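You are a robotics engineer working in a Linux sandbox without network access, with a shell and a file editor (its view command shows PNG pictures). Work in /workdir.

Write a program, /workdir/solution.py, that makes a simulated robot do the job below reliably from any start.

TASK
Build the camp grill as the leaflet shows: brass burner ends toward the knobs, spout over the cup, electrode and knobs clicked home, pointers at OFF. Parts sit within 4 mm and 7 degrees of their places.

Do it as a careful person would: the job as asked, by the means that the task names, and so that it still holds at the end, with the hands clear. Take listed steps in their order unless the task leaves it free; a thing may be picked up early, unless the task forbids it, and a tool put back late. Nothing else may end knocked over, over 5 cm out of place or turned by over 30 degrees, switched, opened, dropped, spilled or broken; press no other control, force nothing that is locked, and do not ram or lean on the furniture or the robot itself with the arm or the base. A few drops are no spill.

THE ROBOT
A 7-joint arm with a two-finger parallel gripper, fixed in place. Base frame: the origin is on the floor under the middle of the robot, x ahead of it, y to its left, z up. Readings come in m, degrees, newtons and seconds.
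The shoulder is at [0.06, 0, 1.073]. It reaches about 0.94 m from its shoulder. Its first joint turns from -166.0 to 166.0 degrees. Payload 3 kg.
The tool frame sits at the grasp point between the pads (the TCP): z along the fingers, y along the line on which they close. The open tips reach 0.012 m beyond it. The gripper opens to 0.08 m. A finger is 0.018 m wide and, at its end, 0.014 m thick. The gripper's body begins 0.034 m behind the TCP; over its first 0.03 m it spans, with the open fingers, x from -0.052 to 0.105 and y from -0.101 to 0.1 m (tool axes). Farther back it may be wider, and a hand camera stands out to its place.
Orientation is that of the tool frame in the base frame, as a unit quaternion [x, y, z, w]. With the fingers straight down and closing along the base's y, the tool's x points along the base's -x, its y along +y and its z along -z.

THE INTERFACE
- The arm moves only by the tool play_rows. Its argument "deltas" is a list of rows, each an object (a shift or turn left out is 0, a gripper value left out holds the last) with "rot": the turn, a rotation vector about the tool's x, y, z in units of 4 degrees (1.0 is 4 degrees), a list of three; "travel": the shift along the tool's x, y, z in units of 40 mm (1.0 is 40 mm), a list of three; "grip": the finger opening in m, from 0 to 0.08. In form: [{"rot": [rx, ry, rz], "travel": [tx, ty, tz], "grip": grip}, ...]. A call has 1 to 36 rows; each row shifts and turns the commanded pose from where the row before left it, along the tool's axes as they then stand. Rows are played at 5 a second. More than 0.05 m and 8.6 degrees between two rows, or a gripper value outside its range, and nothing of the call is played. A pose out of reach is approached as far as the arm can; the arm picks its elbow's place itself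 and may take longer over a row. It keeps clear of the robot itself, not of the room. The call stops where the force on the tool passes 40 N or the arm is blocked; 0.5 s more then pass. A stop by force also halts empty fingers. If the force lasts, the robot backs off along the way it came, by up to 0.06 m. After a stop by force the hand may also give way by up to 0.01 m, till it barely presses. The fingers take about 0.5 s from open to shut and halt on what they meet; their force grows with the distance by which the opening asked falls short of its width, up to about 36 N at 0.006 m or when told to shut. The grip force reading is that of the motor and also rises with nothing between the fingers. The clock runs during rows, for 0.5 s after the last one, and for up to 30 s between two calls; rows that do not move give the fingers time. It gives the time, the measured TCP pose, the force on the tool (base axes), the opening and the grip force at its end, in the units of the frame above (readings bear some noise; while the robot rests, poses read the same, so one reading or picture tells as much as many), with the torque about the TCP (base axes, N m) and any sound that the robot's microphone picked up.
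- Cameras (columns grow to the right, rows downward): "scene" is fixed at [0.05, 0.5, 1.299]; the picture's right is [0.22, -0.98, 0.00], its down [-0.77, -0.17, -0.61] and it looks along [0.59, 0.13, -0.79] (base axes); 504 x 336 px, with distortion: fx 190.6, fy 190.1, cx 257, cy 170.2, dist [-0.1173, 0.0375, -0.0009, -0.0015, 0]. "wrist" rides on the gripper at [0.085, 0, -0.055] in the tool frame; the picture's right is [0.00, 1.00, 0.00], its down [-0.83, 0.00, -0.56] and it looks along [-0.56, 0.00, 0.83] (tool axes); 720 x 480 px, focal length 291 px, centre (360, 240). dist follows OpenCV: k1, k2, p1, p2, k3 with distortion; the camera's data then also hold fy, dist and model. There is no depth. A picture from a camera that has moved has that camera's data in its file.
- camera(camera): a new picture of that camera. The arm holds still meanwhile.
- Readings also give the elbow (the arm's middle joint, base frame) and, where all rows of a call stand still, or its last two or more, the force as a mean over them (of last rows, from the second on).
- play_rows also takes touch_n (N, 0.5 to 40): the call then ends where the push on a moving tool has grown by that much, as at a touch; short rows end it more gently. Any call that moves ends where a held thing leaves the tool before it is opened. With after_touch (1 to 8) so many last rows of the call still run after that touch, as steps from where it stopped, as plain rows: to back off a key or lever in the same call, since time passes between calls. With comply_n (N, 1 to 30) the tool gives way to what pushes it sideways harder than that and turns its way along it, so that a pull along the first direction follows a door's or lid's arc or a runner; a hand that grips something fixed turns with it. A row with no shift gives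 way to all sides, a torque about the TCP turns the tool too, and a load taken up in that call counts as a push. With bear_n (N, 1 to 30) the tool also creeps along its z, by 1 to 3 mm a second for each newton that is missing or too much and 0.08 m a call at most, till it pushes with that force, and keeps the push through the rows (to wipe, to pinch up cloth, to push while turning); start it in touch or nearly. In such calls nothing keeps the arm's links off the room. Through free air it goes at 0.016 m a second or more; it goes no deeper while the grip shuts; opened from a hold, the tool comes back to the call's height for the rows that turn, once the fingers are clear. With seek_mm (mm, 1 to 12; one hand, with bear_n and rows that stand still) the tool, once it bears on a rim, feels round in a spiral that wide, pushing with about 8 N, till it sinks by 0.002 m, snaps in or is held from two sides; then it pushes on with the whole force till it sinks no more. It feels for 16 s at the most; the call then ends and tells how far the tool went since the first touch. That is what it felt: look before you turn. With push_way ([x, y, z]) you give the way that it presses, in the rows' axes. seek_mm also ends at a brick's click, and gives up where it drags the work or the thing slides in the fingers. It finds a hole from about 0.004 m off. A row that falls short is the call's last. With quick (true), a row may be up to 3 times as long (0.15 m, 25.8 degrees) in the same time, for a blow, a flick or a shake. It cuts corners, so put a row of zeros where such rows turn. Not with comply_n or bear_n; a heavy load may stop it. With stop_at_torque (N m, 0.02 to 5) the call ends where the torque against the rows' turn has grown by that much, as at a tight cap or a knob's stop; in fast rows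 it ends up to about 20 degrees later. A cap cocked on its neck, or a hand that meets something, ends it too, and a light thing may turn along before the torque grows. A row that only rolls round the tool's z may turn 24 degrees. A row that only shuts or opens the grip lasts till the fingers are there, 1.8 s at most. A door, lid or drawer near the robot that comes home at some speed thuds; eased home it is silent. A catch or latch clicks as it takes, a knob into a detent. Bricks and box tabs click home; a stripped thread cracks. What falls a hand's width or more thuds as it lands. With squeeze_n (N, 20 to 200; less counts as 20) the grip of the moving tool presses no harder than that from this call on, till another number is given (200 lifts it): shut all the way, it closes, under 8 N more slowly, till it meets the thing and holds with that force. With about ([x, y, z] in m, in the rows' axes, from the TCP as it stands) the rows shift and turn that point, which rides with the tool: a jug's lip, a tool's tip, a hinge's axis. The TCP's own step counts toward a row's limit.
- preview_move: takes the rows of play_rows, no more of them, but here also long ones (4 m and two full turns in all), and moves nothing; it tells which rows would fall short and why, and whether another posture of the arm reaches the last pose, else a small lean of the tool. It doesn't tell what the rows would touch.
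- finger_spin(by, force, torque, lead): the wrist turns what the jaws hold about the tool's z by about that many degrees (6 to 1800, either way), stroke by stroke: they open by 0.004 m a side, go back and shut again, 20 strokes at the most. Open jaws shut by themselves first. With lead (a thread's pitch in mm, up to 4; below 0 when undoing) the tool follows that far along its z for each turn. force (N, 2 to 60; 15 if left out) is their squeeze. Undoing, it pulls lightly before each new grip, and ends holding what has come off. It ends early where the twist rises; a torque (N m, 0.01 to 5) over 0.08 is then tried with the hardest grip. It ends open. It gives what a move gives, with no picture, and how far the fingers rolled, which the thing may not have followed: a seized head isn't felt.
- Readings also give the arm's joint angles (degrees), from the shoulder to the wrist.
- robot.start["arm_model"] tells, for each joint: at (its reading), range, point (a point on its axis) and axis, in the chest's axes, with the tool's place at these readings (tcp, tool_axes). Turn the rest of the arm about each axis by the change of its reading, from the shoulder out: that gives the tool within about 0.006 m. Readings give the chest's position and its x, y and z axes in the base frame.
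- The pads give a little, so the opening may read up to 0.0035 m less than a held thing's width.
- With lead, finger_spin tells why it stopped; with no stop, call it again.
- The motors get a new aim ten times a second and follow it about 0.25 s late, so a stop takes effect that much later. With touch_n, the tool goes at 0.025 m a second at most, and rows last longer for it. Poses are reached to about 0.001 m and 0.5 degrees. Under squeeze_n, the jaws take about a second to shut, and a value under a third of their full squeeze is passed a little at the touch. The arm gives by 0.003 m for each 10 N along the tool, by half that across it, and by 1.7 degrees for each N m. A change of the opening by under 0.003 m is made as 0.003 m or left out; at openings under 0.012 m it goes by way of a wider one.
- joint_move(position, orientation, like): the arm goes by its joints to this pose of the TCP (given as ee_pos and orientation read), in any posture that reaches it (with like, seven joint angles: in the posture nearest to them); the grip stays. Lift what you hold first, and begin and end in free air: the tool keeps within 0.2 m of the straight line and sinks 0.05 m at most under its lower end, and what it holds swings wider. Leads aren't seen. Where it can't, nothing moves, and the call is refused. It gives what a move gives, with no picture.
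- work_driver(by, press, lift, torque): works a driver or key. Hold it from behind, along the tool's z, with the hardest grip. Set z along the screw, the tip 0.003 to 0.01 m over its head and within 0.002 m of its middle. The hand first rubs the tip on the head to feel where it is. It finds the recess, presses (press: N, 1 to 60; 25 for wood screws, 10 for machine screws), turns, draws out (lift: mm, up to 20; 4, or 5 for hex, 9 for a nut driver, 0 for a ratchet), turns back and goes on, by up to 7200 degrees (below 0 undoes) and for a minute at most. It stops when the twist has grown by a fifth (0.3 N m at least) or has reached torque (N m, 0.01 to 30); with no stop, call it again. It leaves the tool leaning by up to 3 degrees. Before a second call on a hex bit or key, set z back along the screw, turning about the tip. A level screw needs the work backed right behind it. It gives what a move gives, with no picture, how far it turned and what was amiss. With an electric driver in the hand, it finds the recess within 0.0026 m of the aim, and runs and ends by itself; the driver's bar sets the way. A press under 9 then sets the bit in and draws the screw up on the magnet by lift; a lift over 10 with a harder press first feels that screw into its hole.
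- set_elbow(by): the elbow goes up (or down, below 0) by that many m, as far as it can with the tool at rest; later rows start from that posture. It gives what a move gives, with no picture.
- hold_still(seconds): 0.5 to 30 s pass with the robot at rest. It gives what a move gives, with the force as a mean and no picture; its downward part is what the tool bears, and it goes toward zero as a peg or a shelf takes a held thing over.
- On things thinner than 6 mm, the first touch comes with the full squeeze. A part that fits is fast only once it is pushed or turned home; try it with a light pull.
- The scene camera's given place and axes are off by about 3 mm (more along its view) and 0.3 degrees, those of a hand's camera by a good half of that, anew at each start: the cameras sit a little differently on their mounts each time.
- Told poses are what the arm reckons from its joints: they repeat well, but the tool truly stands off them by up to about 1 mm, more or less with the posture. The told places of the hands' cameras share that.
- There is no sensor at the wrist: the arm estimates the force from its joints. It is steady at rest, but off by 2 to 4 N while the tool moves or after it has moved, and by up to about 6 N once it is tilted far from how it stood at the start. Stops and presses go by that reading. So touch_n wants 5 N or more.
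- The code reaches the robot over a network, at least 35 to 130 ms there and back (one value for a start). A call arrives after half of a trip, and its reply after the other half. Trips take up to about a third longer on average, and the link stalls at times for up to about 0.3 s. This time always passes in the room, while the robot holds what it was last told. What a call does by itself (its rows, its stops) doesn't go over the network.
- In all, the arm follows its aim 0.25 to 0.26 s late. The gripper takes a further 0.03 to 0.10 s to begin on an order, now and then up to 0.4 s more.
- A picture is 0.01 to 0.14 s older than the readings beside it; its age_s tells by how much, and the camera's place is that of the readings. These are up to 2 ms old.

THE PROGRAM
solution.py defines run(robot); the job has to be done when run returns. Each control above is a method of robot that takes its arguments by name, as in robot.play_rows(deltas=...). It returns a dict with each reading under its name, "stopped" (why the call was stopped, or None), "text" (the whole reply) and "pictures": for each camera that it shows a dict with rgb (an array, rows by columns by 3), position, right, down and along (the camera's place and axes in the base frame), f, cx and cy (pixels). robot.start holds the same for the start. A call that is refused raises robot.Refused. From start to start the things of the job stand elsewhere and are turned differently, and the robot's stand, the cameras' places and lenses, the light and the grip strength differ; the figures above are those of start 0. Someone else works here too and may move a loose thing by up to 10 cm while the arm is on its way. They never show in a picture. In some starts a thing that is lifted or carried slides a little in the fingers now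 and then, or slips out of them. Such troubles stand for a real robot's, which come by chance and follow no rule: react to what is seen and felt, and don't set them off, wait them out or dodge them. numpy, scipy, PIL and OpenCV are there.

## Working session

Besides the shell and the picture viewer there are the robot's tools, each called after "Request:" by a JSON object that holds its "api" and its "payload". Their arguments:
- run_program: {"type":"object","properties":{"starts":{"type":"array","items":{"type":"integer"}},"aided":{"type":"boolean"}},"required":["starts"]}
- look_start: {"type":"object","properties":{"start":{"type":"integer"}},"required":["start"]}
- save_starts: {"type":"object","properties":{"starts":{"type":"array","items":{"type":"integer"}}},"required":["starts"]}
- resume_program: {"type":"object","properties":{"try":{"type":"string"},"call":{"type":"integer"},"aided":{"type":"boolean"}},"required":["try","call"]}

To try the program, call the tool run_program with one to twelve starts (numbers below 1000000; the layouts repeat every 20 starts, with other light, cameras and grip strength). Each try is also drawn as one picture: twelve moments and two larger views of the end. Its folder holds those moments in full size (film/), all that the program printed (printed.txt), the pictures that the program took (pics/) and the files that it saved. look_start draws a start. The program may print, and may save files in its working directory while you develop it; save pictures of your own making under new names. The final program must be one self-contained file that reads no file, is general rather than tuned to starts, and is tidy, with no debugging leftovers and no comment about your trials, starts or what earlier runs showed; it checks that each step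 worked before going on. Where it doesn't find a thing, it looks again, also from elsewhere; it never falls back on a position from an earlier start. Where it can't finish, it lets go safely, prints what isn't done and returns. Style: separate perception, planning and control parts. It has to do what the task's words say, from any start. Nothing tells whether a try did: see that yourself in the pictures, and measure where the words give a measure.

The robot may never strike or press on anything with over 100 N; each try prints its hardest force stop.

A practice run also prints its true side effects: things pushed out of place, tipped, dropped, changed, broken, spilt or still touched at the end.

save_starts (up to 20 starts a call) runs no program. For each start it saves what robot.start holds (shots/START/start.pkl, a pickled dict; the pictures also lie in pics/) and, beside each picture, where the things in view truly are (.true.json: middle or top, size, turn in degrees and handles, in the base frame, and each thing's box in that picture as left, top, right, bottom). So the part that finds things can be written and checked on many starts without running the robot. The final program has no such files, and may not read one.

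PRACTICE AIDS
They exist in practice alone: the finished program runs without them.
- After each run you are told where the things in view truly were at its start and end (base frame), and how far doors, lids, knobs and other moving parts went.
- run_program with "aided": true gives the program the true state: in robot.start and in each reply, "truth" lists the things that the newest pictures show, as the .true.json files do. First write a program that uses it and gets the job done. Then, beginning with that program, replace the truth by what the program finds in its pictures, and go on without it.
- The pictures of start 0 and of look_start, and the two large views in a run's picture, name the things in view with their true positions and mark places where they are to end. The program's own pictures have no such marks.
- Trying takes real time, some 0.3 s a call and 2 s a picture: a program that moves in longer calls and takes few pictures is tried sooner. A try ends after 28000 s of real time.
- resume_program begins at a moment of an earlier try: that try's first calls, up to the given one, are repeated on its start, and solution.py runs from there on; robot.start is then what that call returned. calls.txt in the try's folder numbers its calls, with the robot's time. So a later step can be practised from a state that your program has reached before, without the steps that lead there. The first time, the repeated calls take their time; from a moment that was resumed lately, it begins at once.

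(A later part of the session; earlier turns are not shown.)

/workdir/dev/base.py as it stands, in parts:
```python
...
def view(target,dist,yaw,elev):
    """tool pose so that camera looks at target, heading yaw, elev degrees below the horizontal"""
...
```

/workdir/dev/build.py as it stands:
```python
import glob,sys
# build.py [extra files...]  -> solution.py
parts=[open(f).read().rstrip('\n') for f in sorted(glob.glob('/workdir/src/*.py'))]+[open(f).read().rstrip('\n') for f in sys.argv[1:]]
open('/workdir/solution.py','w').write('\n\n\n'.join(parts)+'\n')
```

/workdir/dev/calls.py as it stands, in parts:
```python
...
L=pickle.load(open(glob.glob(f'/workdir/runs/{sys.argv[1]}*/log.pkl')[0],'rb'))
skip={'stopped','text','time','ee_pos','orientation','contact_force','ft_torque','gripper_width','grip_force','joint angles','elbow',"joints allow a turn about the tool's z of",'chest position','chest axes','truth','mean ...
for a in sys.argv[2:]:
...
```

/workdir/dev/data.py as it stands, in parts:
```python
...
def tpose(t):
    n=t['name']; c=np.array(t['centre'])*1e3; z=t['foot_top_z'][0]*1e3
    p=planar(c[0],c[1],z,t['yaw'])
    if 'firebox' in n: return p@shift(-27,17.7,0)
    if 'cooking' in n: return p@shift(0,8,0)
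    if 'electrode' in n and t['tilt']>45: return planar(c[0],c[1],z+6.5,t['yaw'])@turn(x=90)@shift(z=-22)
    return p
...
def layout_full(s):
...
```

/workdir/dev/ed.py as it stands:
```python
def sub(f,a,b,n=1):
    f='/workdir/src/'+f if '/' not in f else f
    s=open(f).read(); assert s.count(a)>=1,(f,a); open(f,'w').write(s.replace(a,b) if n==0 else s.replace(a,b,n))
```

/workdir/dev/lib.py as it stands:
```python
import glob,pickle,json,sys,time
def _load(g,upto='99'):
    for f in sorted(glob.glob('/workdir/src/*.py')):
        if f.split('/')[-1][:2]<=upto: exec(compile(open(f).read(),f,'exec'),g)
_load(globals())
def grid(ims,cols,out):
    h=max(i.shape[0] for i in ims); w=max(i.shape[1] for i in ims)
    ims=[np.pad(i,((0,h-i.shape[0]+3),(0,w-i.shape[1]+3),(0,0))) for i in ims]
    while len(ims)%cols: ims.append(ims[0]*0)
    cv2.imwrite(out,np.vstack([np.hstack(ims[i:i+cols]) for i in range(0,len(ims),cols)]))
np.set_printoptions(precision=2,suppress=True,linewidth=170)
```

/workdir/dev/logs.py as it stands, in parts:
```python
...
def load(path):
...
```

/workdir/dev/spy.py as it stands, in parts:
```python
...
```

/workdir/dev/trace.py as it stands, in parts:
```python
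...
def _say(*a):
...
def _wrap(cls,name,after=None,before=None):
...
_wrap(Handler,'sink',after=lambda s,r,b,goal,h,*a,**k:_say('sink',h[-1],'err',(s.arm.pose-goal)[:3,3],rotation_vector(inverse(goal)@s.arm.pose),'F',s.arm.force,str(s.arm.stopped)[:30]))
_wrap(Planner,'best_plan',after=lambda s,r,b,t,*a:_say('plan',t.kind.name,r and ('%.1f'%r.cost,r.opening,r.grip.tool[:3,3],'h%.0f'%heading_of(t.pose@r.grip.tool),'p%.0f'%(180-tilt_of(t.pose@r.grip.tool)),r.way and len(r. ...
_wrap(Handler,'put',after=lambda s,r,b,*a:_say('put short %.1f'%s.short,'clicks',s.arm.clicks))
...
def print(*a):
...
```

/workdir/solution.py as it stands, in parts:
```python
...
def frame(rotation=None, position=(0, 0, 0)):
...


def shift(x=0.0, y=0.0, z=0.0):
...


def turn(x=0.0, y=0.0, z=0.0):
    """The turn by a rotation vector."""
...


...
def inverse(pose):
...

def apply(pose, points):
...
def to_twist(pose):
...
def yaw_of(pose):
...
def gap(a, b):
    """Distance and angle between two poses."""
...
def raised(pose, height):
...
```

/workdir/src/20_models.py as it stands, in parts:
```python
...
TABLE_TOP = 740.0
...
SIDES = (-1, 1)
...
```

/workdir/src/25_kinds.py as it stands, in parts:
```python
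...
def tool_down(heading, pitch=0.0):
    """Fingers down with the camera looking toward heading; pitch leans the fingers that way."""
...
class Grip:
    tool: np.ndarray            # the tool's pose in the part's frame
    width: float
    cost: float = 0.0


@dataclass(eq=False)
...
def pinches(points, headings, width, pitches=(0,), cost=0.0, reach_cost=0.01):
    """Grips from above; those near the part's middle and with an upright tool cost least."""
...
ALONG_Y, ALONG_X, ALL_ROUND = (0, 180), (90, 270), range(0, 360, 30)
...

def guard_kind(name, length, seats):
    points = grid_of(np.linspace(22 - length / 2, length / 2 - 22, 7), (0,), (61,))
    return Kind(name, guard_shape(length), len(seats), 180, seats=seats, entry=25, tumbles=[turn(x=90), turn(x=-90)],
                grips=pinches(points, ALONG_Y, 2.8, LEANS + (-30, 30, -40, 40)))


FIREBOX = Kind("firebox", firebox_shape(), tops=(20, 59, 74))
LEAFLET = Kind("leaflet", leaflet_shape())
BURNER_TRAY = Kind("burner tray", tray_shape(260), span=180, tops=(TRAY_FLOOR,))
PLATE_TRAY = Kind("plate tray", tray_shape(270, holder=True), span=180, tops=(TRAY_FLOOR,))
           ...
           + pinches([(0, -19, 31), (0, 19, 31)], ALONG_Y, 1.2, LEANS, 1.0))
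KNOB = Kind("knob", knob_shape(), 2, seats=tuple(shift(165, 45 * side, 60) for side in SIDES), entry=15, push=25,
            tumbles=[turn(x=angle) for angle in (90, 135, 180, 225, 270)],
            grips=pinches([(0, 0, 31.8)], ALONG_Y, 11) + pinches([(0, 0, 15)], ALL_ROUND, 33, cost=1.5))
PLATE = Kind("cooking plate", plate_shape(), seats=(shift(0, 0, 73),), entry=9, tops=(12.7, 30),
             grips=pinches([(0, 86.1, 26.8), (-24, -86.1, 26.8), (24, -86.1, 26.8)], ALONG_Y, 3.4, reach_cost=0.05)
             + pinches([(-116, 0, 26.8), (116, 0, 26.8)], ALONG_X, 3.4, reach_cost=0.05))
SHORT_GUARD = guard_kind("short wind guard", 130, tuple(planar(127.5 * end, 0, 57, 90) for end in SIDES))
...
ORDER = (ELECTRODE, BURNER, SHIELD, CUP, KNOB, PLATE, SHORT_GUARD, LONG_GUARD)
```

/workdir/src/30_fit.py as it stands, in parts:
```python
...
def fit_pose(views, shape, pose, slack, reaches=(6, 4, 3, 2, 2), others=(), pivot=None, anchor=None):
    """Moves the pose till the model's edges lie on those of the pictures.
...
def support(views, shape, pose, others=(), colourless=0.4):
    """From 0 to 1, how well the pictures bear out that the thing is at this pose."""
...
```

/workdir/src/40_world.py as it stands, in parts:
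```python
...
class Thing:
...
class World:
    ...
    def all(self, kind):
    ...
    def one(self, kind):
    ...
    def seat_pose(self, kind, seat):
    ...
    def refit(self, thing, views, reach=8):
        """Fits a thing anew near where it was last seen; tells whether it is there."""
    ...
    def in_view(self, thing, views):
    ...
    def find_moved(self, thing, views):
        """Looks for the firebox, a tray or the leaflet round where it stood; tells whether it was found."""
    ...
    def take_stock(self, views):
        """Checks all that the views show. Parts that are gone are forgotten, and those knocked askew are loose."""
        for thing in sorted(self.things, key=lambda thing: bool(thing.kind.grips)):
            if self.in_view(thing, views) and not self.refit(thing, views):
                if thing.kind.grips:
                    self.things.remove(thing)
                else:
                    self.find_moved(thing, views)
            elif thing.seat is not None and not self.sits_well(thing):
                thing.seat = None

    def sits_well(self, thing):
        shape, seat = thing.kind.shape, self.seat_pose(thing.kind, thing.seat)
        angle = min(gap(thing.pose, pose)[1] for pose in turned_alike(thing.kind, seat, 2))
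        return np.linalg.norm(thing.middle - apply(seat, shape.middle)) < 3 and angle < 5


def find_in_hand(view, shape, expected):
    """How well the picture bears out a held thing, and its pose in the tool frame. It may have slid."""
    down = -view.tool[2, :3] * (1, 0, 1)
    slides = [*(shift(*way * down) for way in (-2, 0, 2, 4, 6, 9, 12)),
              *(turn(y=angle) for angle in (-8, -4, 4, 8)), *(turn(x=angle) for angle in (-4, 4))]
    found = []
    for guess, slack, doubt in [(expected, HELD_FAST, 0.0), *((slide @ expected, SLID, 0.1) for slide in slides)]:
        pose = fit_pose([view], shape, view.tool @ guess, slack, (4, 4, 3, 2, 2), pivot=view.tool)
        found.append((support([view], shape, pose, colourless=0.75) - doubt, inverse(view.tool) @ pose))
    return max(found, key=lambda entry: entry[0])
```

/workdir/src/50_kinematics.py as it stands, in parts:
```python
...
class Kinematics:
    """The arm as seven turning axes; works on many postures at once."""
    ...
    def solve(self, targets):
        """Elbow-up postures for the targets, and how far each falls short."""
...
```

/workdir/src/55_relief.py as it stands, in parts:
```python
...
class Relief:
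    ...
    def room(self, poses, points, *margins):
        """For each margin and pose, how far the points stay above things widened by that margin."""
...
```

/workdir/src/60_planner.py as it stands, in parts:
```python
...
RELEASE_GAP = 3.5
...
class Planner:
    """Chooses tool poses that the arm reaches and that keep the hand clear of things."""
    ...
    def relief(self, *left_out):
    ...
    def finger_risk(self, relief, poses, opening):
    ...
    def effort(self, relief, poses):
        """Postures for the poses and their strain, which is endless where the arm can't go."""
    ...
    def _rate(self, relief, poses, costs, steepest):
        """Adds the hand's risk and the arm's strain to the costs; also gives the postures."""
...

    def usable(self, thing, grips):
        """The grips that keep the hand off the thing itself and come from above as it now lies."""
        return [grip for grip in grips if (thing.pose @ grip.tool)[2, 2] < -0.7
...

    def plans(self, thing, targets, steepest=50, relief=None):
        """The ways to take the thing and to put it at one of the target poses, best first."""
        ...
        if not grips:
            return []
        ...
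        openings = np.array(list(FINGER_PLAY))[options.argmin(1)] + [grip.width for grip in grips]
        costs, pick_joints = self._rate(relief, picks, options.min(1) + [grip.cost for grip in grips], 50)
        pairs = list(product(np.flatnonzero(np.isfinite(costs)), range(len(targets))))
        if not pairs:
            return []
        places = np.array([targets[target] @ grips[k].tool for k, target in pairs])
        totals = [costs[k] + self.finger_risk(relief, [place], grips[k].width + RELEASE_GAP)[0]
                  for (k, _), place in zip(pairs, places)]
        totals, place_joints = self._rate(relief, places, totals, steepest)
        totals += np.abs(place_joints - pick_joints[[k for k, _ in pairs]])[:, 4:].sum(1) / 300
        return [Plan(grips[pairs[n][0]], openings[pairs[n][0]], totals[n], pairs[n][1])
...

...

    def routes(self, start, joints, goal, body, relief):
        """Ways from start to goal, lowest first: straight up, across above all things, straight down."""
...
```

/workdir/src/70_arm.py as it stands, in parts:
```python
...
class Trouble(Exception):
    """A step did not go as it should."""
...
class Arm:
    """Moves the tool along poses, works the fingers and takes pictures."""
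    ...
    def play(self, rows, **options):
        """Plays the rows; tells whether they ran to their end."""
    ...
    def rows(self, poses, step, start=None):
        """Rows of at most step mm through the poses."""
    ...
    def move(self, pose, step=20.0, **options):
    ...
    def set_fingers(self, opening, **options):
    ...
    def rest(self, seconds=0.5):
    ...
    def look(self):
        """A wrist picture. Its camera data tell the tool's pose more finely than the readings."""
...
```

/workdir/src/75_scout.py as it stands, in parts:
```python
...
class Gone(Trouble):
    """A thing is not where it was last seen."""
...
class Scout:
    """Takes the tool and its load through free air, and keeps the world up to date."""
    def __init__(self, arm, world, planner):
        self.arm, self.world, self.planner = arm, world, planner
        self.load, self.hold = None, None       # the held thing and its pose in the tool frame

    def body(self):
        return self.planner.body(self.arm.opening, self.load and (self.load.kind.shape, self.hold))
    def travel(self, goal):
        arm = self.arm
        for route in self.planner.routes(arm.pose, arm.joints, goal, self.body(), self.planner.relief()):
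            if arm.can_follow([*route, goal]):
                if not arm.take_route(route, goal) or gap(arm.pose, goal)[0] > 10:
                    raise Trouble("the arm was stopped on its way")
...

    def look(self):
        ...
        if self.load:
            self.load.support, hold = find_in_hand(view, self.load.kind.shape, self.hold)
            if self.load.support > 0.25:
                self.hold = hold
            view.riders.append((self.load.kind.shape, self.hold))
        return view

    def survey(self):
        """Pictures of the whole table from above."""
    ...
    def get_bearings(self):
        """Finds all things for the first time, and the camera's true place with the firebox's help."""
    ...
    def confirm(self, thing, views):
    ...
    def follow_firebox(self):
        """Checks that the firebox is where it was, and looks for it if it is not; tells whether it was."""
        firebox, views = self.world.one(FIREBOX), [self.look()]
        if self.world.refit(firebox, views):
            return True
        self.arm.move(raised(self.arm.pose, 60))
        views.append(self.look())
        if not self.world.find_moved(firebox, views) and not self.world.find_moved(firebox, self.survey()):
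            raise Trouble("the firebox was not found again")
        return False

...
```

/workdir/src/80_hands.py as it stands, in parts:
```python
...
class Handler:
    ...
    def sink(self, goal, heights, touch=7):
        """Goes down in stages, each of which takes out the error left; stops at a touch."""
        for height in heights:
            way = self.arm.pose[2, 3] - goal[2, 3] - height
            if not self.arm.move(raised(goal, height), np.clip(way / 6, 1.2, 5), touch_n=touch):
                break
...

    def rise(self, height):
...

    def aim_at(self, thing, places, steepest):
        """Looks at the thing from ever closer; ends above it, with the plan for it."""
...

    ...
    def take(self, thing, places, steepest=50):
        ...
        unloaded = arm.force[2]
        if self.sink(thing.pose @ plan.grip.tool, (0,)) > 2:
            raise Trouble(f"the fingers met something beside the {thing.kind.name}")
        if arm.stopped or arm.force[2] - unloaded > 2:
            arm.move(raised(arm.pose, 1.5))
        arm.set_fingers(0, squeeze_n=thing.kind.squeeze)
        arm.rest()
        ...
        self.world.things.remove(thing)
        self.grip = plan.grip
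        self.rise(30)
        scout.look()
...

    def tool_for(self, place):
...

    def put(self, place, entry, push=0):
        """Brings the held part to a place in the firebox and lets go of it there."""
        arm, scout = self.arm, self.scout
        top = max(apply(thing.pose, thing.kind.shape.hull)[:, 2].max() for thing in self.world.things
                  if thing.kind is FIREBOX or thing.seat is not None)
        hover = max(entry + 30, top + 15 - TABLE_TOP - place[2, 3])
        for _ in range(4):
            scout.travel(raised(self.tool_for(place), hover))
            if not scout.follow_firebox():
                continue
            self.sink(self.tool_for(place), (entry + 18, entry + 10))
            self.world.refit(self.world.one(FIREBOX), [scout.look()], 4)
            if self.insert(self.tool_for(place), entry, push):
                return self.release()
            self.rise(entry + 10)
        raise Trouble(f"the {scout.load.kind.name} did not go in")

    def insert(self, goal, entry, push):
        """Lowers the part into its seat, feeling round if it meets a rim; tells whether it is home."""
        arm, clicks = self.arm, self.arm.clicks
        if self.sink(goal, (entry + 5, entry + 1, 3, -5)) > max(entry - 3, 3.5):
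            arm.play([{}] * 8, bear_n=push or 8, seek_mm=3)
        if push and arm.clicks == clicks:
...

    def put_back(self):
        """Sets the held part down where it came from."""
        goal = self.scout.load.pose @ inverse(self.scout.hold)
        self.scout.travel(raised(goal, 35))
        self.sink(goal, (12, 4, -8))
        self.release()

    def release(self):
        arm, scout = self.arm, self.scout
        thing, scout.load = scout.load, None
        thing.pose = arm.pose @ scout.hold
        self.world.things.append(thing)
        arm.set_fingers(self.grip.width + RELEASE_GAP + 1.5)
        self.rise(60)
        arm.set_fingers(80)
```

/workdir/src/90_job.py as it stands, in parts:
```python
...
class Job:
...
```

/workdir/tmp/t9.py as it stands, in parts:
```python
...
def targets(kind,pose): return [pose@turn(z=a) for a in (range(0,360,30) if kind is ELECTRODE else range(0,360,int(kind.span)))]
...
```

```bash
cd /workdir && cat > dev/mkstate.py <<'E'
# mkstate.py RUN VIEW -> dev/state.py (restores the world as it was after that view; resume at the printed call)
import pickle,sys,glob,base64
L=pickle.load(open(glob.glob(f'/workdir/runs/{sys.argv[1]}*/log.pkl')[0],'rb')); i=int(sys.argv[2])
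d=L['views'][i]; w=L['views'][min(i+1,len(L['views'])-1)]
S=dict(world=w['world'],mount=w['mount'],white=w['white'],start={k:L['start'][k] for k in('arm_model','chest position')})
open('/workdir/dev/state.py','w').write(f'''import base64
_ST=pickle.loads(base64.b64decode({base64.b64encode(pickle.dumps(S))!r}))
def _restore(self):
    KN={{k.name:k for k in (FIREBOX,LEAFLET,PLATE_TRAY,BURNER_TRAY,*ORDER)}}
    self.arm.lens.mount,self.arm.lens.white=_ST['mount'],_ST['white']
    self.world.things=[Thing(KN[n],p,s) for n,p,s in _ST['world']]
    self.look()
Scout.get_bearings=_restore
_ai=Arm.__init__
def _arm_init(self,robot):
    robot.start=dict(robot.start,**_ST['start']); _ai(self,robot)
Arm.__init__=_arm_init
''')
print('resume at call',d['call']-1,[(n[:9],s) for n,p,s in w['world']])
E
python3 dev/mkstate.py 016 69
cat > dev/x1.py <<'E'
def _x(self):
    arm,scout,world,H=self.arm,self.scout,self.world,self.handler
    scout.get_bearings()
    plate=world.one(PLATE)
    def rep(tag):
        arm.rest(1); v=arm.look()
        best=(0,None)
        for ax in np.arange(-32,33,4):
            g=turn(x=ax)@scout.hold
            p=fit_pose([v],PLATE.shape,v.tool@g,(1,1,2,3,3,1),(6,4,4,3,2,2),pivot=v.tool)
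            s=support([v],PLATE.shape,p)
            if s>best[0]: best=(s,p)
        t=[t for t in _S.truth if 'cooking' in t['name']]
        _say(tag,'o%.1f'%arm.opening,'F',arm.force,'T',arm.reply['ft_torque'],'%.2f'%best[0],to_twist(inverse(v.tool)@best[1]@inverse(scout.hold)),t and (t[0]['tilt'],t[0]['foot_top_z'][0]))
    grip=shift(-20,-86.1,25.2)@tool_down(180)
    scout.travel(raised(plate.pose@grip,35)); scout.confirm(plate,[scout.look()])
    arm.set_fingers(17)
    H.sink(plate.pose@grip,(14,6,-3),5)
    arm.move(raised(arm.pose,0.8))
    _say('z',apply(inverse(plate.pose),arm.pose[:3,3]),arm.force)
    arm.set_fingers(0,squeeze_n=22); arm.rest()
    _say('g',arm.reply['grip_force'])
    scout.hold=inverse(arm.pose)@plate.pose
    rep('held')
    base=arm.pose@scout.hold; hinge=shift(0,81,0)
    def tool(phi,up=0): return raised(base@hinge@turn(x=-phi)@inverse(hinge)@inverse(scout.hold),up)
    last=0
    for phi in (10,25,40):
        arm.play(arm.rows([tool(a) for a in np.arange(last+2.5,phi+.1,2.5)],10)); last=phi
        rep('phi%d'%phi)
    arm.move(tool(40,40),5); rep('up')
    arm.rest(20); rep('20s')
    for phi in (30,20,10,0):
        arm.move(tool(phi,40+(40-phi)*1.5),5); rep('air%d'%phi)
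    arm.rest(10); rep('10s')
Job.build=_x
E
python3 dev/build.py dev/spy.py dev/trace.py dev/state.py dev/x1.py
```

```text
resume at call 396 [('firebox', None), ('leaflet', None), ('plate tra', None), ('burner tr', None), ('long wind', None), ('short win', None), ('short win', None), ('cooking p', None), ('electrode', 0), ('burner', 0), ('burner', 1), ('flame shi', 0), ('flame shi', 1), ('grease cu', 0), ('knob', 1), ('knob', 0)]
```

Request:
{"api": "resume_program", "payload": {"try": "016_start6", "call": 396, "aided": true}}

```text
start 6: the program ran to its end; ended at 629 s after 56 calls; force stops 0; side effects: cg plate is still touched; picture: runs/017_start6/film.png
truly, at the start (base frame, m): camp grill firebox middle [0.506, 0.351, 0.781], turned 134.0 degrees; burner tube middle [0.621, 0.027, 0.752], turned -45.0 degrees; flame shield middle [0.7, 0.106, 0.753], turned -45.0 degrees; burner tube middle [0.657, 0.063, 0.752], turned -45.0 degrees; flame shield middle [0.75, 0.155, 0.753], turned -45.0 degrees; long wind guard middle [0.359, 0.677, 0.778], turned -45.0 degrees; short wind guard middle [0.8, 0.235, 0.778], turned -45.0 degrees; short wind guard middle [0.803, 0.18, 0.778], turned -45.0 degrees; small grease cup middle [0.224, 0.419, 0.762], turned -45.0 degrees; small cooking plate middle [0.266, 0.584, 0.759], turned -45.0 degrees; camp grill knob middle [0.092, 0.552, 0.758], turned -45.0 degrees; camp grill knob middle [0.137, 0.506, 0.758], turned -45.0 degrees; white spark electrode middle [0.176, 0.467, 0.768], turned -45.0 degrees; camp grill plate tray middle [0.258, 0.576, 0.751], turned -45.0 degrees
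truly, at the end (base frame, m): camp grill firebox middle [0.505, 0.351, 0.781], turned 134.0 degrees; burner tube middle [0.478, 0.289, 0.777], turned 134.0 degrees; flame shield middle [0.543, 0.35, 0.801], turned -46.0 degrees; burner tube middle [0.543, 0.351, 0.777], turned 134.0 degrees; flame shield middle [0.479, 0.287, 0.801], turned -46.0 degrees; long wind guard middle [0.359, 0.677, 0.778], turned -45.0 degrees; short wind guard middle [0.8, 0.234, 0.778], turned -45.0 degrees; short wind guard middle [0.802, 0.18, 0.778], turned -45.0 degrees; small grease cup middle [0.596, 0.401, 0.787], turned -46.0 degrees; small cooking plate middle [0.266, 0.583, 0.852], turned -45.0 degrees; camp grill knob middle [0.364, 0.408, 0.816], turned 134.0 degrees; camp grill knob middle [0.429, 0.47, 0.816], turned 133.0 degrees; camp grill plate tray middle [0.258, 0.576, 0.751], turned -45.0 degrees
```

```bash
cd /workdir && cat runs/017*/trace.txt | cut -c1-200; cd dev && python3 logs.py 017 4 0.55 - 2:14
```

```text
[4|v0] q [ 60  29  15 124 -15  28 -48]
[6|v1] refit cooking plate 0.66 [ 0.1  0.2  0.1  0.   0.  -0.4] z743.5
[10|v1] sink -3 err [-0.   0.3 -0.2] [0.1 0.  0.2] F [-0.4 -1.6 -0.3] stopped in row 7: the force on
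[11|v1] z [-20.1 -86.   26.1] [ 0.2 -1.  -1.7]
[13|v1] g 27.0
[16|v2] held o4.0 F [-0.1 -0.9 -1.9] T [-0.03, -0.18, -0.04] 0.80 [-1.2 -0.2  1.5 -0.1 -0.6  0.2] (0, 0.744)
[20|v3] phi10 o4.0 F [-0.5 -1.3 -4.9] T [-0.04, -0.21, -0.05] 0.81 [-1.1 -0.2  1.4  0.  -0.6  0.2] (10, 0.743)
[24|v4] phi25 o4.0 F [ 0.8 -1.5 -4.4] T [-0.02, -0.06, -0.31] 0.77 [-0.5 -0.2  0.6  0.1 -0.2  0.2] (25, 0.741)
[28|v5] phi40 o4.0 F [ 0.  -0.2 -6.8] T [-0.19, 0.25, -0.23] 0.81 [-0.2 -0.4  0.2 -0.5 -0.  -0.2] (40, 0.739)
[32|v6] up o4.0 F [ 0.3  0.7 -7.2] T [-0.22, 0.4, -0.18] 0.75 [-0.9 -0.1  1.2 -0.7 -0.6  0.1] (40, 0.778)
[36|v7] 20s o4.0 F [ 0.4  0.6 -7.1] T [-0.21, 0.4, -0.19] 0.76 [ 0.7 -0.1  1.7 -0.9 -1.3  0.1] (41, 0.778)
[40|v8] air30 o4.2 F [-0.5 -0.8 -6.6] T [-0.32, 0.31, -0.04] 0.75 [-0.4 -0.1  0.6 -1.1 -0.2  0.1] (31, 0.792)
[44|v9] air20 o4.2 F [ 0.3  0.5 -6.2] T [-0.18, 0.33, -0.03] 0.65 [-0.2 -0.1  2.1  7.7 -0.9 -0.2] (22, 0.807)
[48|v10] air10 o4.4 F [ 0.3  0.7 -6.3] T [-0.28, 0.43, 0.05] 0.65 [ 0.2 -0.1  1.   7.8 -0.1 -0.2] (13, 0.82)
[52|v11] air0 o4.8 F [-0.6 -1.7 -6.4] T [-0.1, 0.17, -0.01] 0.70 [-0.3 -0.6  0.5 -4.5 -0.4  0.2] (5, 0.828)
[56|v12] 10s o5.1 F [-0.7 -1.9 -6.5] T [-0.08, 0.16, -0.01] 0.70 [-0.3 -0.6  0.4 -4.5 -0.4  0.2] (5, 0.828)
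[56|v12] cpu 3
```

View /workdir/tmp/a.png

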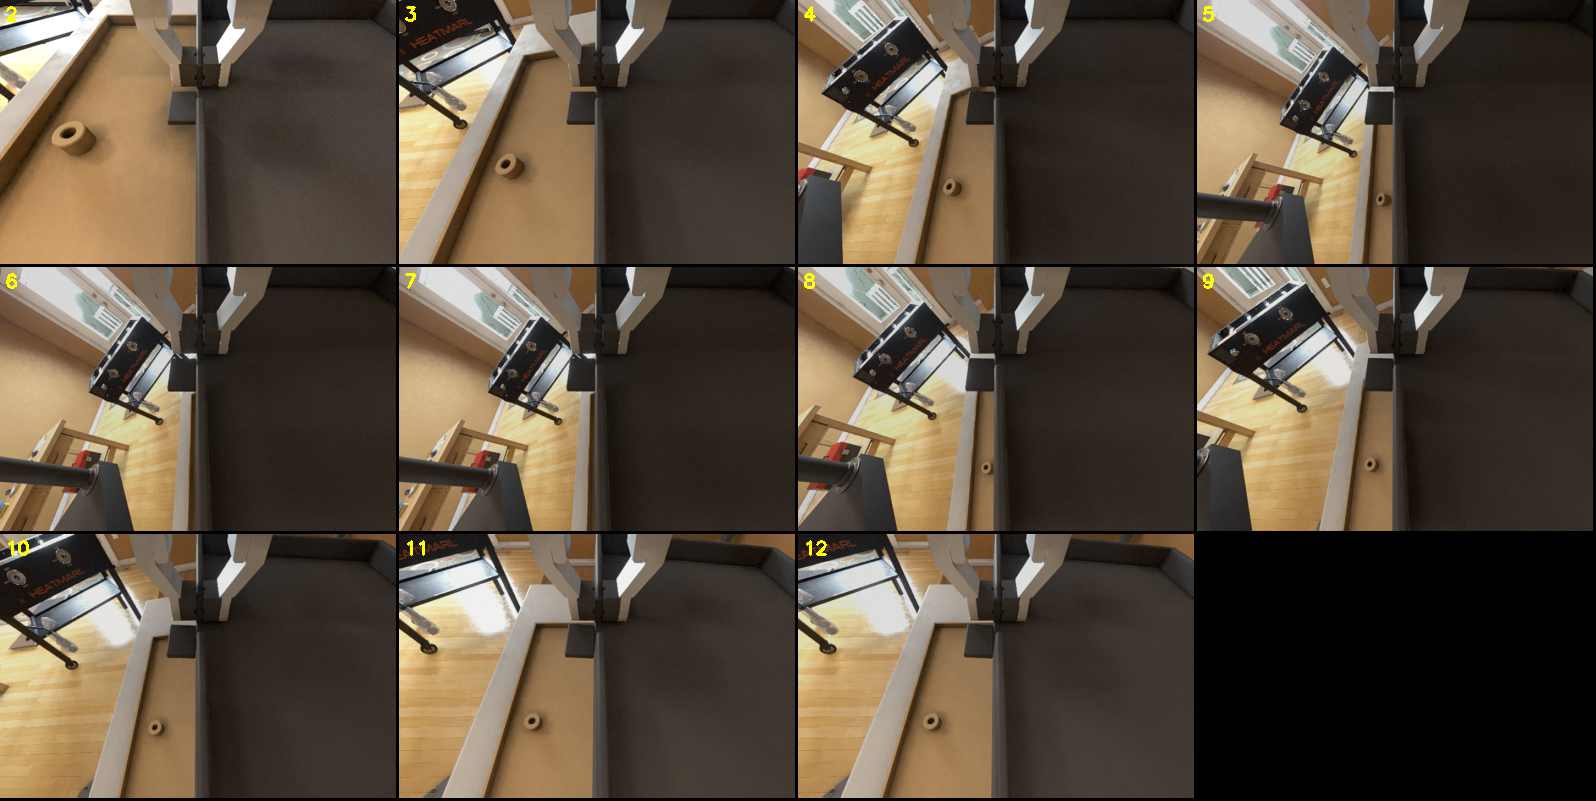

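```bash
cd /workdir/dev && python3 - <<'E'
from ed import sub
sub('25_kinds.py','''    width: float
    cost: float = 0.0
''','''    width: float
    cost: float = 0.0
    tilt: float = 0.0           # how far the part is tipped up while it is carried
''')
sub('25_kinds.py','''def guard_kind(''','''def tipped(angle):
    """The plate in its own frame, opened like a lid about its back pins."""
    hinge = shift(0, 78, 2.5)
    return raised(hinge, 10 * np.sin(np.radians(angle))) @ turn(x=-angle) @ inverse(hinge)


def plate_grips():
    """Held level by its rim the plate pries the fingers open, so it is carried hanging."""
    return [Grip(shift(x, -86, 26) @ tool_down(heading), 4, (40 - tilt) / 8 + (abs(x) - 20) / 8, tilt)
            for x in (-20, 20, -35, 35) for heading in ALONG_Y for tilt in (40, 34, 28, 22, 15)]


def guard_kind(''')
sub('25_kinds.py','''tops=(12.7, 30),
             grips=pinches([(0, 86.1, 26.8), (-24, -86.1, 26.8), (24, -86.1, 26.8)], ALONG_Y, 3.4, reach_cost=0.05)
             + pinches([(-116, 0, 26.8), (116, 0, 26.8)], ALONG_X, 3.4, reach_cost=0.05))''','''tops=(12.7, 30), grips=plate_grips())''')
sub('25_kinds.py','shift(165, 45 * side, 60) for side in SIDES), entry=15','shift(165, 45 * side, 61.5) for side in SIDES), entry=14')
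sub('60_planner.py','''        costs, pick_joints = self._rate(relief, picks, options.min(1) + [grip.cost for grip in grips], 50)
''','''        costs = options.min(1) + [grip.cost for grip in grips]
        costs, pick_joints = self._rate_grips(relief, [(thing.pose, grip) for grip in grips], costs, 50)
''')
sub('60_planner.py','''        places = np.array([targets[target] @ grips[k].tool for k, target in pairs])
        totals = [costs[k] + self.finger_risk(relief, [place], grips[k].width + RELEASE_GAP)[0]
                  for (k, _), place in zip(pairs, places)]
        totals, place_joints = self._rate(relief, places, totals, steepest)
''','''        places = [(targets[target], grips[k]) for k, target in pairs]
        totals = [costs[k] + self.finger_risk(relief, [pose @ grip.tool], grip.width + RELEASE_GAP)[0]
                  for (k, _), (pose, grip) in zip(pairs, places)]
        totals, place_joints = self._rate_grips(relief, places, totals, steepest)
''')
sub('60_planner.py','''    def usable(self''','''    def _rate_grips(self, relief, holds, costs, steepest):
        """The same for pairs of a part's pose and a grip, both at rest and tipped up."""
        if any(grip.tilt for _, grip in holds):
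            poses = np.array([raised(pose @ tipped(grip.tilt) @ grip.tool, 30) for pose, grip in holds])
            costs = self._rate(relief, poses, costs, 90)[0]
        return self._rate(relief, np.array([pose @ grip.tool for pose, grip in holds]), costs, steepest)

    def usable(self''')
E
cat > ../tmp/p2.py <<'E'
import sys; sys.path.insert(0,'/workdir/dev')
from data import *
for s in range(20):
    S=pickle.load(open(f'/workdir/shots/{s}/start.pkl','rb'))
    W=layout_full(s); K=Kinematics(S['arm_model'],S['chest position']); P=Planner(K,W)
    for k in ORDER[:5]:
        for i,t in enumerate(W.all(k)[:k.count]): t.pose=W.seat_pose(k,i); t.seat=i
    pl=W.one(PLATE); tg=[W.seat_pose(PLATE,0)]
    ps=P.plans(pl,tg)
    rel=inverse(W.one(PLATE_TRAY).pose)@pl.pose
    if not ps: print(s,'none',rel[:3,3],yaw_of(rel)); continue
    p=ps[0]; g=p.grip
    a=raised(pl.pose@tipped(g.tilt)@g.tool,30); b=raised(tg[0]@tipped(g.tilt)@g.tool,30)
    q=K.solve([a,b])[0]
    back=tg[0][:3,1]
    ok=[d for d in (60,90,120,150) if np.isfinite(P.effort(P.relief(pl),np.array([shift(*d*back)@b]))[1][0])]
    print(s,'%.1f'%p.cost,p.opening,g.tool[0,3],'tilt',g.tilt,'max',max(x.grip.tilt for x in ps),q.round().astype(int).tolist(),ok,rel[:3,3].round(),round(yaw_of(rel)),round(yaw_of(tg[0])))
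E
python3 ../tmp/p2.py
```

```text
0 1.1 18 -20.0 tilt 34 max 40 [[71, 55, 0, 59, 14, 97, -66], [39, 23, 0, 106, 41, 59, -25]] [60, 90, 120, 150] [-0. 19.  4.] 0 -140
1 0.2 18 -20.0 tilt 40 max 40 [[71, 50, 0, 66, 17, 100, -66], [48, 26, 0, 95, 3, 99, -86]] [60, 90, 120] [ 1. 19.  4.] 0 -47
2 0.8 18 -20.0 tilt 40 max 40 [[85, 43, 0, 80, 25, 90, -57], [50, 9, 0, 121, 2, 90, -88]] [60, 90, 120, 150] [-118.    7.    4.] -2 -43
3 1.4 18 20.0 tilt 34 max 34 [[72, 56, 0, 56, 15, 98, -65], [48, 14, 1, 132, 5, 0, 84]] [60, 90, 120, 150] [ 0. 19.  4.] 0 139
4 none [-83.01  13.93   4.  ] 178.0
5 0.2 18 -20.0 tilt 40 max 40 [[74, 40, 0, 84, 18, 93, -67], [49, 21, 0, 103, 2, 96, -87]] [60, 90, 120, 150] [-0. 18.  4.] 0 -45
6 0.6 18 -20.0 tilt 40 max 40 [[68, 45, 0, 75, 15, 98, -70], [41, 9, 1, 131, 85, 1, 3]] [60, 90, 120, 150] [-0. 19.  4.] 0 134
7 0.3 18 -20.0 tilt 40 max 40 [[63, 53, 0, 61, 12, 105, -73], [40, 38, 0, 75, -3, 106, -94]] [60] [ 0. 19.  4.] 0 -46
8 0.3 18 -20.0 tilt 40 max 40 [[72, 29, 0, 103, 17, 85, -70], [27, 2, 0, 134, 45, 63, -40]] [60, 90, 120, 150] [-0. 18.  4.] 0 -140
9 1.3 18 20.0 tilt 40 max 40 [[82, 26, -1, 114, -82, 15, 11], [54, -4, 0, 142, -48, 59, 38]] [60, 90, 120, 150] [-71.   3.   4.] -170 47
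10 0.2 18 -20.0 tilt 40 max 40 [[68, 45, 0, 75, 15, 98, -70], [44, 27, 0, 95, 1, 99, -88]] [60, 90, 120] [-0. 18.  4.] 0 -48
11 0.5 18 -20.0 tilt 40 max 40 [[72, 29, 0, 103, 17, 85, -70], [45, 11, 0, 118, 0, 91, -90]] [60, 90, 120, 150] [-0. 18.  4.] 0 -45
12 0.3 18 -20.0 tilt 40 max 40 [[83, 43, 0, 80, 23, 91, -59], [58, 14, 0, 114, 8, 91, -80]] [60, 90, 120, 150] [ 1. 19.  4.] 0 -45
13 0.2 18 -20.0 tilt 40 max 40 [[77, 45, 0, 75, 20, 95, -63], [35, 8, 0, 126, 45, 64, -38]] [60, 90, 120, 150] [-0. 18.  4.] 0 -134
14 0.2 18 -20.0 tilt 40 max 40 [[80, 53, 0, 62, 22, 99, -58], [59, 16, 0, 111, 6, 93, -82]] [60, 90, 120, 150] [ 1. 19.  4.] 0 -41
15 1.0 18 20.0 tilt 34 max 34 [[72, 56, 0, 56, 15, 98, -65], [49, 28, 0, 93, 2, 93, -87]] [60, 90] [ 0. 19.  4.] 0 -44
16 0.4 18 -20.0 tilt 40 max 40 [[79, 37, 0, 89, 21, 89, -63], [54, 11, 0, 117, 6, 91, -82]] [60, 90, 120, 150] [ 1. 19.  4.] 0 -46
17 0.3 18 -20.0 tilt 40 max 40 [[79, 37, 0, 89, 21, 89, -63], [55, 13, 0, 115, 6, 91, -82]] [60, 90, 120, 150] [-0. 19.  4.] 0 -45
18 0.3 18 -20.0 tilt 40 max 40 [[70, 36, 0, 90, 16, 91, -70], [25, 9, 0, 124, 44, 65, -38]] [60, 90, 120, 150] [-0. 20.  4.] 0 -142
19 0.2 18 -20.0 tilt 40 max 40 [[83, 42, 0, 80, 23, 91, -59], [59, 14, 0, 113, 9, 91, -79]] [60, 90, 120, 150] [ 0. 18.  4.] 0 -46
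```

```bash
cd /workdir && python3 - <<'E'
import json,glob,cv2,numpy as np,pickle
ims=[]
for s in (2,4,9):
    for k in (s,s+20,s+40):
        for f in glob.glob(f'shots/{k}/pics/*scene*.true.json')[:1]:
            J=json.load(open(f)); J=J if isinstance(J,list) else J.get('things',J)
            print(k,[(t['name'][-10:],t['centre'],t['yaw'],t['tilt'],t['foot_top_z']) for t in J if 'plate' in t['name'] or 'long' in t['name'] or 'firebox' in t['name']])
    im=cv2.imread(glob.glob(f'shots/{s}/pics/*scene.png')[0])[90:336,80:400]
    ims.append(cv2.resize(im,None,fx=1.6,fy=1.6,interpolation=cv2.INTER_CUBIC))
cv2.imwrite('tmp/a.png',np.hstack(ims))
print(pickle.load(open('shots/0/start.pkl','rb'))['arm_model']['range'])
E
```

```text
2 [('ll firebox', [0.364, 0.297, 0.781], -43.0, 0, [0.74, 0.822]), ('wind guard', [0.248, 0.644, 0.778], -44.0, 0, [0.744, 0.812]), ('king plate', [0.063, 0.624, 0.761], -46.0, 1, [0.744, 0.778]), ('plate tray', [0.149, 0.543, 0.751], -44.0, 0, [0.74, 0.762])]
22 [('ll firebox', [0.364, 0.297, 0.781], -43.0, 0, [0.74, 0.822]), ('wind guard', [0.248, 0.644, 0.778], -44.0, 0, [0.744, 0.812]), ('king plate', [0.063, 0.624, 0.761], -46.0, 1, [0.744, 0.778]), ('plate tray', [0.149, 0.543, 0.751], -44.0, 0, [0.74, 0.762])]
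42 [('ll firebox', [0.364, 0.297, 0.781], -43.0, 0, [0.74, 0.822]), ('wind guard', [0.248, 0.644, 0.778], -44.0, 0, [0.744, 0.812]), ('king plate', [0.063, 0.624, 0.761], -46.0, 1, [0.744, 0.778])]
4 [('ll firebox', [0.402, 0.337, 0.781], -45.0, 0, [0.74, 0.822]), ('wind guard', [0.288, 0.677, 0.778], -45.0, 0, [0.744, 0.812]), ('king plate', [0.145, 0.65, 0.76], 133.0, 1, [0.744, 0.777])]
24 [('ll firebox', [0.402, 0.337, 0.781], -45.0, 0, [0.74, 0.822]), ('wind guard', [0.288, 0.677, 0.778], -45.0, 0, [0.744, 0.812]), ('king plate', [0.145, 0.65, 0.76], 133.0, 1, [0.744, 0.777]), ('plate tray', [0.188, 0.576, 0.751], -45.0, 0, [0.74, 0.762])]
44 [('ll firebox', [0.402, 0.337, 0.781], -45.0, 0, [0.74, 0.822]), ('wind guard', [0.288, 0.677, 0.778], -45.0, 0, [0.744, 0.812]), ('king plate', [0.145, 0.65, 0.76], 133.0, 1, [0.744, 0.777])]
9 [('ll firebox', [0.391, 0.31, 0.781], 47.0, 0, [0.74, 0.822]), ('wind guard', [0.288, 0.677, 0.778], -44.0, 0, [0.744, 0.812]), ('king plate', [0.145, 0.632, 0.76], 146.0, 1, [0.744, 0.777]), ('plate tray', [0.19, 0.574, 0.751], -44.0, 0, [0.74, 0.762])]
29 [('ll firebox', [0.391, 0.31, 0.781], 47.0, 0, [0.74, 0.822]), ('wind guard', [0.288, 0.677, 0.778], -44.0, 0, [0.744, 0.812]), ('king plate', [0.145, 0.632, 0.76], 146.0, 1, [0.744, 0.777])]
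49 [('ll firebox', [0.391, 0.31, 0.781], 47.0, 0, [0.74, 0.822]), ('wind guard', [0.288, 0.677, 0.778], -44.0, 0, [0.744, 0.812]), ('king plate', [0.145, 0.632, 0.76], 146.0, 1, [0.744, 0.777]), ('plate tray', [0.19, 0.574, 0.751], -44.0, 0, [0.74, 0.762])]
[[-164.0, 164.0], [-99.0, 99.0], [-164.0, 164.0], [6.0, 174.0], [-164.0, 164.0], [-33.0, 179.0], [-209.0, 119.0]]
```

View /workdir/tmp/a.png

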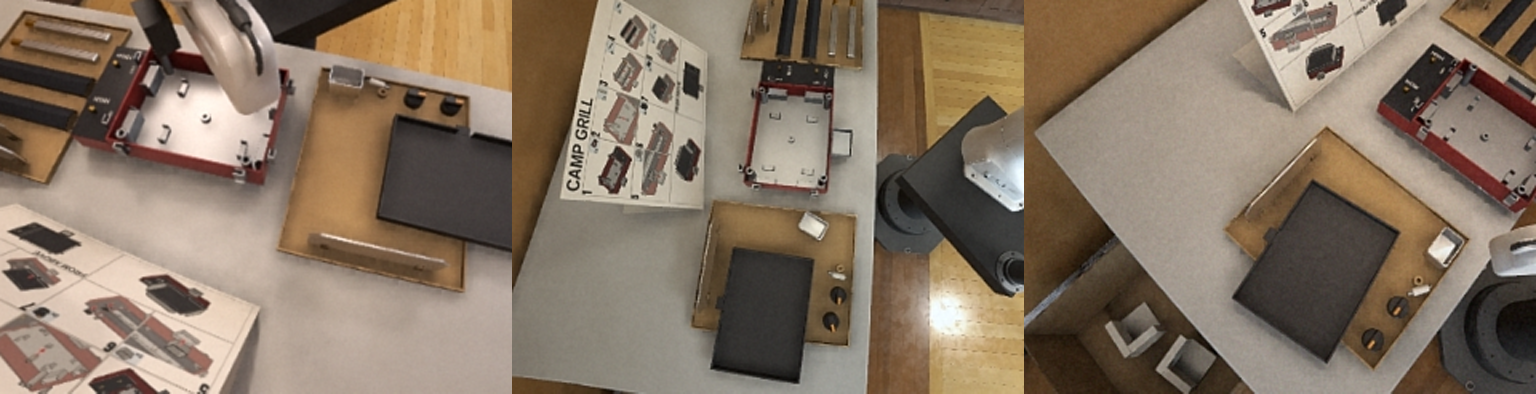

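```bash
cd /workdir/dev && python3 - <<'E'
from ed import sub
sub('25_kinds.py','''    """The plate in its own frame, opened like a lid about its back pins."""
    hinge = shift(0, 78, 2.5)
    return raised(hinge, 10 * np.sin(np.radians(angle))) @ turn(x=-angle) @ inverse(hinge)
''','''    """The plate in its own frame, opened like a lid about its back pins, or its front pins for an angle below 0."""
    hinge = shift(0, 78 * np.sign(angle), 2.5)
    return raised(hinge, 10 * np.sin(np.radians(abs(angle)))) @ turn(x=-angle) @ inverse(hinge)
''')
sub('25_kinds.py','''    return [Grip(shift(x, -86, 26) @ tool_down(heading), 4, (40 - tilt) / 8 + (abs(x) - 20) / 8, tilt)
            for x in (-20, 20, -35, 35) for heading in ALONG_Y for tilt in (40, 34, 28, 22, 15)]''',
'''    return [Grip(shift(x, 86 * side, 26) @ tool_down(heading), 4, (40 - tilt) / 8 + (x / 25) ** 2, -side * tilt)
            for x, side in ((0, 1), (-25, 1), (25, 1), (-20, -1), (20, -1), (-35, -1), (35, -1))
            for heading in ALONG_Y for tilt in (40, 34, 28, 22, 15)]''')
sub('60_planner.py','''    def routes(self''','''    def lookout(self, pose, way, body):
        """The pose, drawn along way as far as is free, so that the camera sees past the hanging plate."""
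        relief = self.relief()
        poses = np.array([shift(*step * way) @ pose for step in (130, 110, 90, 70)])
        free = np.isfinite(self.effort(relief, poses)[1]) & (relief.room(poses, body, 15)[0] > 12)
        return poses[free.argmax()] if free.any() else pose

    def routes(self''')
sub('40_world.py','''def find_in_hand(view, shape, expected):
    """How well the picture bears out a held thing, and its pose in the tool frame. It may have slid."""
''','''def find_in_hand(view, shape, expected, pried):
    """How well the picture bears out a held thing, and its pose in the tool frame.

    It may have slid, and it has sagged as far as it has pried the fingers open.
    """
    if pried > 0.25:
        expected = turn(x=-4 * pried * np.sign(apply(expected, shape.middle)[1])) @ expected
''')
sub('75_scout.py','''        self.load, self.hold = None, None       # the held thing and its pose in the tool frame
''','''        self.load, self.hold = None, None       # the held thing and its pose in the tool frame
        self.grip, self.width = None, 0.0       # how it was taken, and the opening that goes with hold
''')
sub('75_scout.py','''            self.load.support, hold = find_in_hand(view, self.load.kind.shape, self.hold)
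            if self.load.support > 0.25:
                self.hold = hold
''','''            pried = (view.opening - self.width) * bool(self.grip.tilt)
            self.load.support, hold = find_in_hand(view, self.load.kind.shape, self.hold, pried)
            if self.load.support > 0.25:
                self.hold, self.width = hold, max(self.width, view.opening)
''')
sub('75_scout.py','''        if self.world.refit(firebox, views):
            return True
        self.arm.move(raised(self.arm.pose, 60))
        views.append(self.look())
        if not self.world.find_moved(firebox, views) and not self.world.find_moved(firebox, self.survey()):
            raise Trouble("the firebox was not found again")
        return False''','''        if not self.world.in_view(firebox, views) or self.world.refit(firebox, views):
            return True
        self.arm.move(raised(self.arm.pose, 60))
        if not self.world.find_moved(firebox, [*views, self.look()]):
            raise Gone(firebox)
        return False''')
sub('80_hands.py','''        for height in heights:
            way = self.arm.pose[2, 3] - goal[2, 3] - height
            if not self.arm.move(''','''        for height in heights:
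            way = self.arm.pose[2, 3] - goal[2, 3] - height
            if way > -2 and not self.arm.move(''')
sub('80_hands.py','''    def aim_at(''','''    def swing(self, pose, opening):
        """Tips the held plate up from its pose, or down to it; other parts stay as they are."""
        tilt = self.scout.grip.tilt
        if tilt:
            shares = np.linspace(0, 1, 9)[1:] if opening else np.linspace(1, 0, 9)
            way = [raised(pose @ tipped(share * tilt), 1.5 + 2 * share) @ inverse(self.scout.hold) for share in shares]
            self.arm.play(self.arm.rows(way, 15), touch_n=14)

    def aim_at(''')
sub('80_hands.py','''        if self.sink(thing.pose @ plan.grip.tool, (0,)) > 2:
            raise Trouble(f"the fingers met something beside the {thing.kind.name}")
        if arm.stopped or arm.force[2] - unloaded > 2:
            arm.move(raised(arm.pose, 1.5))
''','''        if self.sink(thing.pose @ plan.grip.tool, (-4 if plan.grip.tilt else 0,), 6) > 2:
            raise Trouble(f"the fingers met something beside the {thing.kind.name}")
        if arm.stopped or arm.force[2] - unloaded > 2:
            arm.move(raised(arm.pose, 0.8 if arm.stopped else 1.5))
''')
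sub('80_hands.py','''        self.grip = plan.grip
        self.rise(30)''','''        scout.grip, scout.width = plan.grip, arm.opening
        self.swing(thing.pose, True)
        self.rise(30)''')
s=open('/workdir/src/80_hands.py').read()
a=s.index('    def put(self'); b=s.index('    def insert(')
s=s[:a]+'''    def put(self, place, entry, push=0):
        """Brings the held part to a place in the firebox and lets go of it there."""
        scout, firebox, tilt = self.scout, self.world.one(FIREBOX), self.scout.grip.tilt
        top = max(apply(thing.pose, thing.kind.shape.hull)[:, 2].max() for thing in self.world.things
                  if thing is firebox or thing.seat is not None)
        hover, carried = max(entry + 30, top + 15 - TABLE_TOP - place[2, 3]), place @ tipped(tilt)
        for _ in range(4):
            above = raised(self.tool_for(carried), hover)
            scout.travel(self.planner.lookout(above, np.sign(tilt) * firebox.pose[:3, 1], scout.body()) if tilt else above)
            if not scout.follow_firebox():
                continue
            scout.travel(raised(self.tool_for(carried), hover))
            self.sink(self.tool_for(carried), (entry + 18, entry + 10))
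            self.world.refit(firebox, [scout.look()], 4)
            self.swing(firebox.pose @ place, False)
            if self.insert(self.tool_for(place), entry, push):
                return self.release()
            self.swing(firebox.pose @ place, True)
            self.rise(entry + 10)
        raise Trouble(f"the {scout.load.kind.name} did not go in")

'''+s[b:]
a=s.index('    def put_back(')
s=s[:a]+'''    def put_back(self):
        """Sets the held part down where it came from."""
        scout, pose = self.scout, self.scout.load.pose
        scout.travel(raised(pose @ tipped(scout.grip.tilt) @ inverse(scout.hold), 35))
        self.swing(pose, False)
        self.sink(pose @ inverse(scout.hold), (12, 4, -8))
        self.release()

    def release(self):
        arm, scout = self.arm, self.scout
        thing, scout.load = scout.load, None
        thing.pose = arm.pose @ scout.hold
        self.world.things.append(thing)
        arm.set_fingers(max(scout.grip.width, arm.opening) + RELEASE_GAP + 1.5)
        self.rise(60)
        arm.set_fingers(80)
'''
open('/workdir/src/80_hands.py','w').write(s)
sub('75_scout.py','''        arm = self.arm
        for route in''','''        arm = self.arm
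        if max(gap(arm.pose, goal)) < 4:
            return
        for route in''')
sub('90_job.py','''            thing.seat = None
            raise Trouble(f"the {kind.name} does not sit right")''','''            raise Trouble(f"the {kind.name} may not sit right")''')
sub('40_world.py','< 3 and angle < 5','< 3.5 and angle < 6')
sub('trace.py',"_wrap(Planner,'best_plan'","_wrap(Handler,'swing',after=lambda s,r,b,p,o:s.scout.grip.tilt and _say('swing',o,s.scout.grip.tilt,to_twist(inverse(p)@s.arm.pose@s.scout.hold),'o%.1f'%s.arm.opening,'F',s.arm.force,str(s.arm.stopped)[:30]))\n_wrap(Planner,'best_plan'") if False else None
s=open('trace.py').read()
s=s.replace("_wrap(Planner,'best_plan'","_wrap(Handler,'swing',after=lambda s,r,b,p,o:s.scout.grip.tilt and _say('swing',o,s.scout.grip.tilt,to_twist(inverse(p)@s.arm.pose@s.scout.hold),'o%.1f'%s.arm.opening,'F',s.arm.force,str(s.arm.stopped)[:30]))\n_wrap(Planner,'best_plan'",1)
open('trace.py','w').write(s)
E
sed -i 's/back=tg\[0\]\[:3,1\]/back=tg[0][:3,1]*np.sign(g.tilt)/' ../tmp/p2.py; python3 ../tmp/p2.py | sed -n '3p;5p;10p'; cd ..; python3 dev/build.py dev/spy.py dev/trace.py dev/state.py
```

```text
2 1.4 18 -20.0 tilt 40 max 40 [[85, 43, 0, 80, 25, 90, -57], [50, 9, 0, 121, 2, 90, -88]] [60, 90, 120, 150] [-118.    7.    4.] -2 -43
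4 0.6 18 0.0 tilt -40 max -15 [[78, 45, 0, 75, 22, 94, -60], [52, 1, 0, 152, 20, -14, 76]] [60, 90] [-83.  14.   4.] 178 -45
9 0.3 18 0.0 tilt -40 max 40 [[79, 44, 0, 76, 15, 97, -70], [36, -7, 0, 144, 46, 61, -41]] [60, 90, 120, 150] [-71.   3.   4.] -170 47
```

Request:
{"api": "resume_program", "payload": {"try": "016_start6", "call": 396, "aided": true}}

```text
start 6: the program ran to its end; ended at 951 s after 304 calls; force stops 0; side effects: none; picture: runs/018_start6/film.png
truly, at the start (base frame, m): camp grill firebox middle [0.506, 0.351, 0.781], turned 134.0 degrees; burner tube middle [0.621, 0.027, 0.752], turned -45.0 degrees; flame shield middle [0.7, 0.106, 0.753], turned -45.0 degrees; burner tube middle [0.657, 0.063, 0.752], turned -45.0 degrees; flame shield middle [0.75, 0.155, 0.753], turned -45.0 degrees; long wind guard middle [0.359, 0.677, 0.778], turned -45.0 degrees; short wind guard middle [0.8, 0.235, 0.778], turned -45.0 degrees; short wind guard middle [0.803, 0.18, 0.778], turned -45.0 degrees; small grease cup middle [0.224, 0.419, 0.762], turned -45.0 degrees; small cooking plate middle [0.266, 0.584, 0.759], turned -45.0 degrees; camp grill knob middle [0.092, 0.552, 0.758], turned -45.0 degrees; camp grill knob middle [0.137, 0.506, 0.758], turned -45.0 degrees; white spark electrode middle [0.176, 0.467, 0.768], turned -45.0 degrees; camp grill plate tray middle [0.258, 0.576, 0.751], turned -45.0 degrees
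truly, at the end (base frame, m): camp grill firebox middle [0.505, 0.351, 0.781], turned 134.0 degrees; long wind guard middle [0.453, 0.237, 0.817], turned -47.0 degrees; short wind guard middle [0.599, 0.226, 0.834], turned 44.0 degrees; short wind guard middle [0.423, 0.412, 0.834], turned 44.0 degrees; small cooking plate middle [0.516, 0.325, 0.829], turned 134.0 degrees; camp grill knob middle [0.364, 0.408, 0.816], turned 134.0 degrees; camp grill knob middle [0.429, 0.47, 0.816], turned 133.0 degrees; camp grill plate tray middle [0.258, 0.576, 0.751], turned -45.0 degrees; camp grill leaflet middle [0.681, 0.591, 0.873], turned -38.0 degrees; burner tray middle [0.714, 0.12, 0.751], turned -45.0 degrees
the long wind guard may not sit right
the long wind guard can't be gripped where it lies
the long wind guard can't be gripped where it lies
the long wind guard can't be gripped where it lies
the long wind guard can't be gripped where it lies
```

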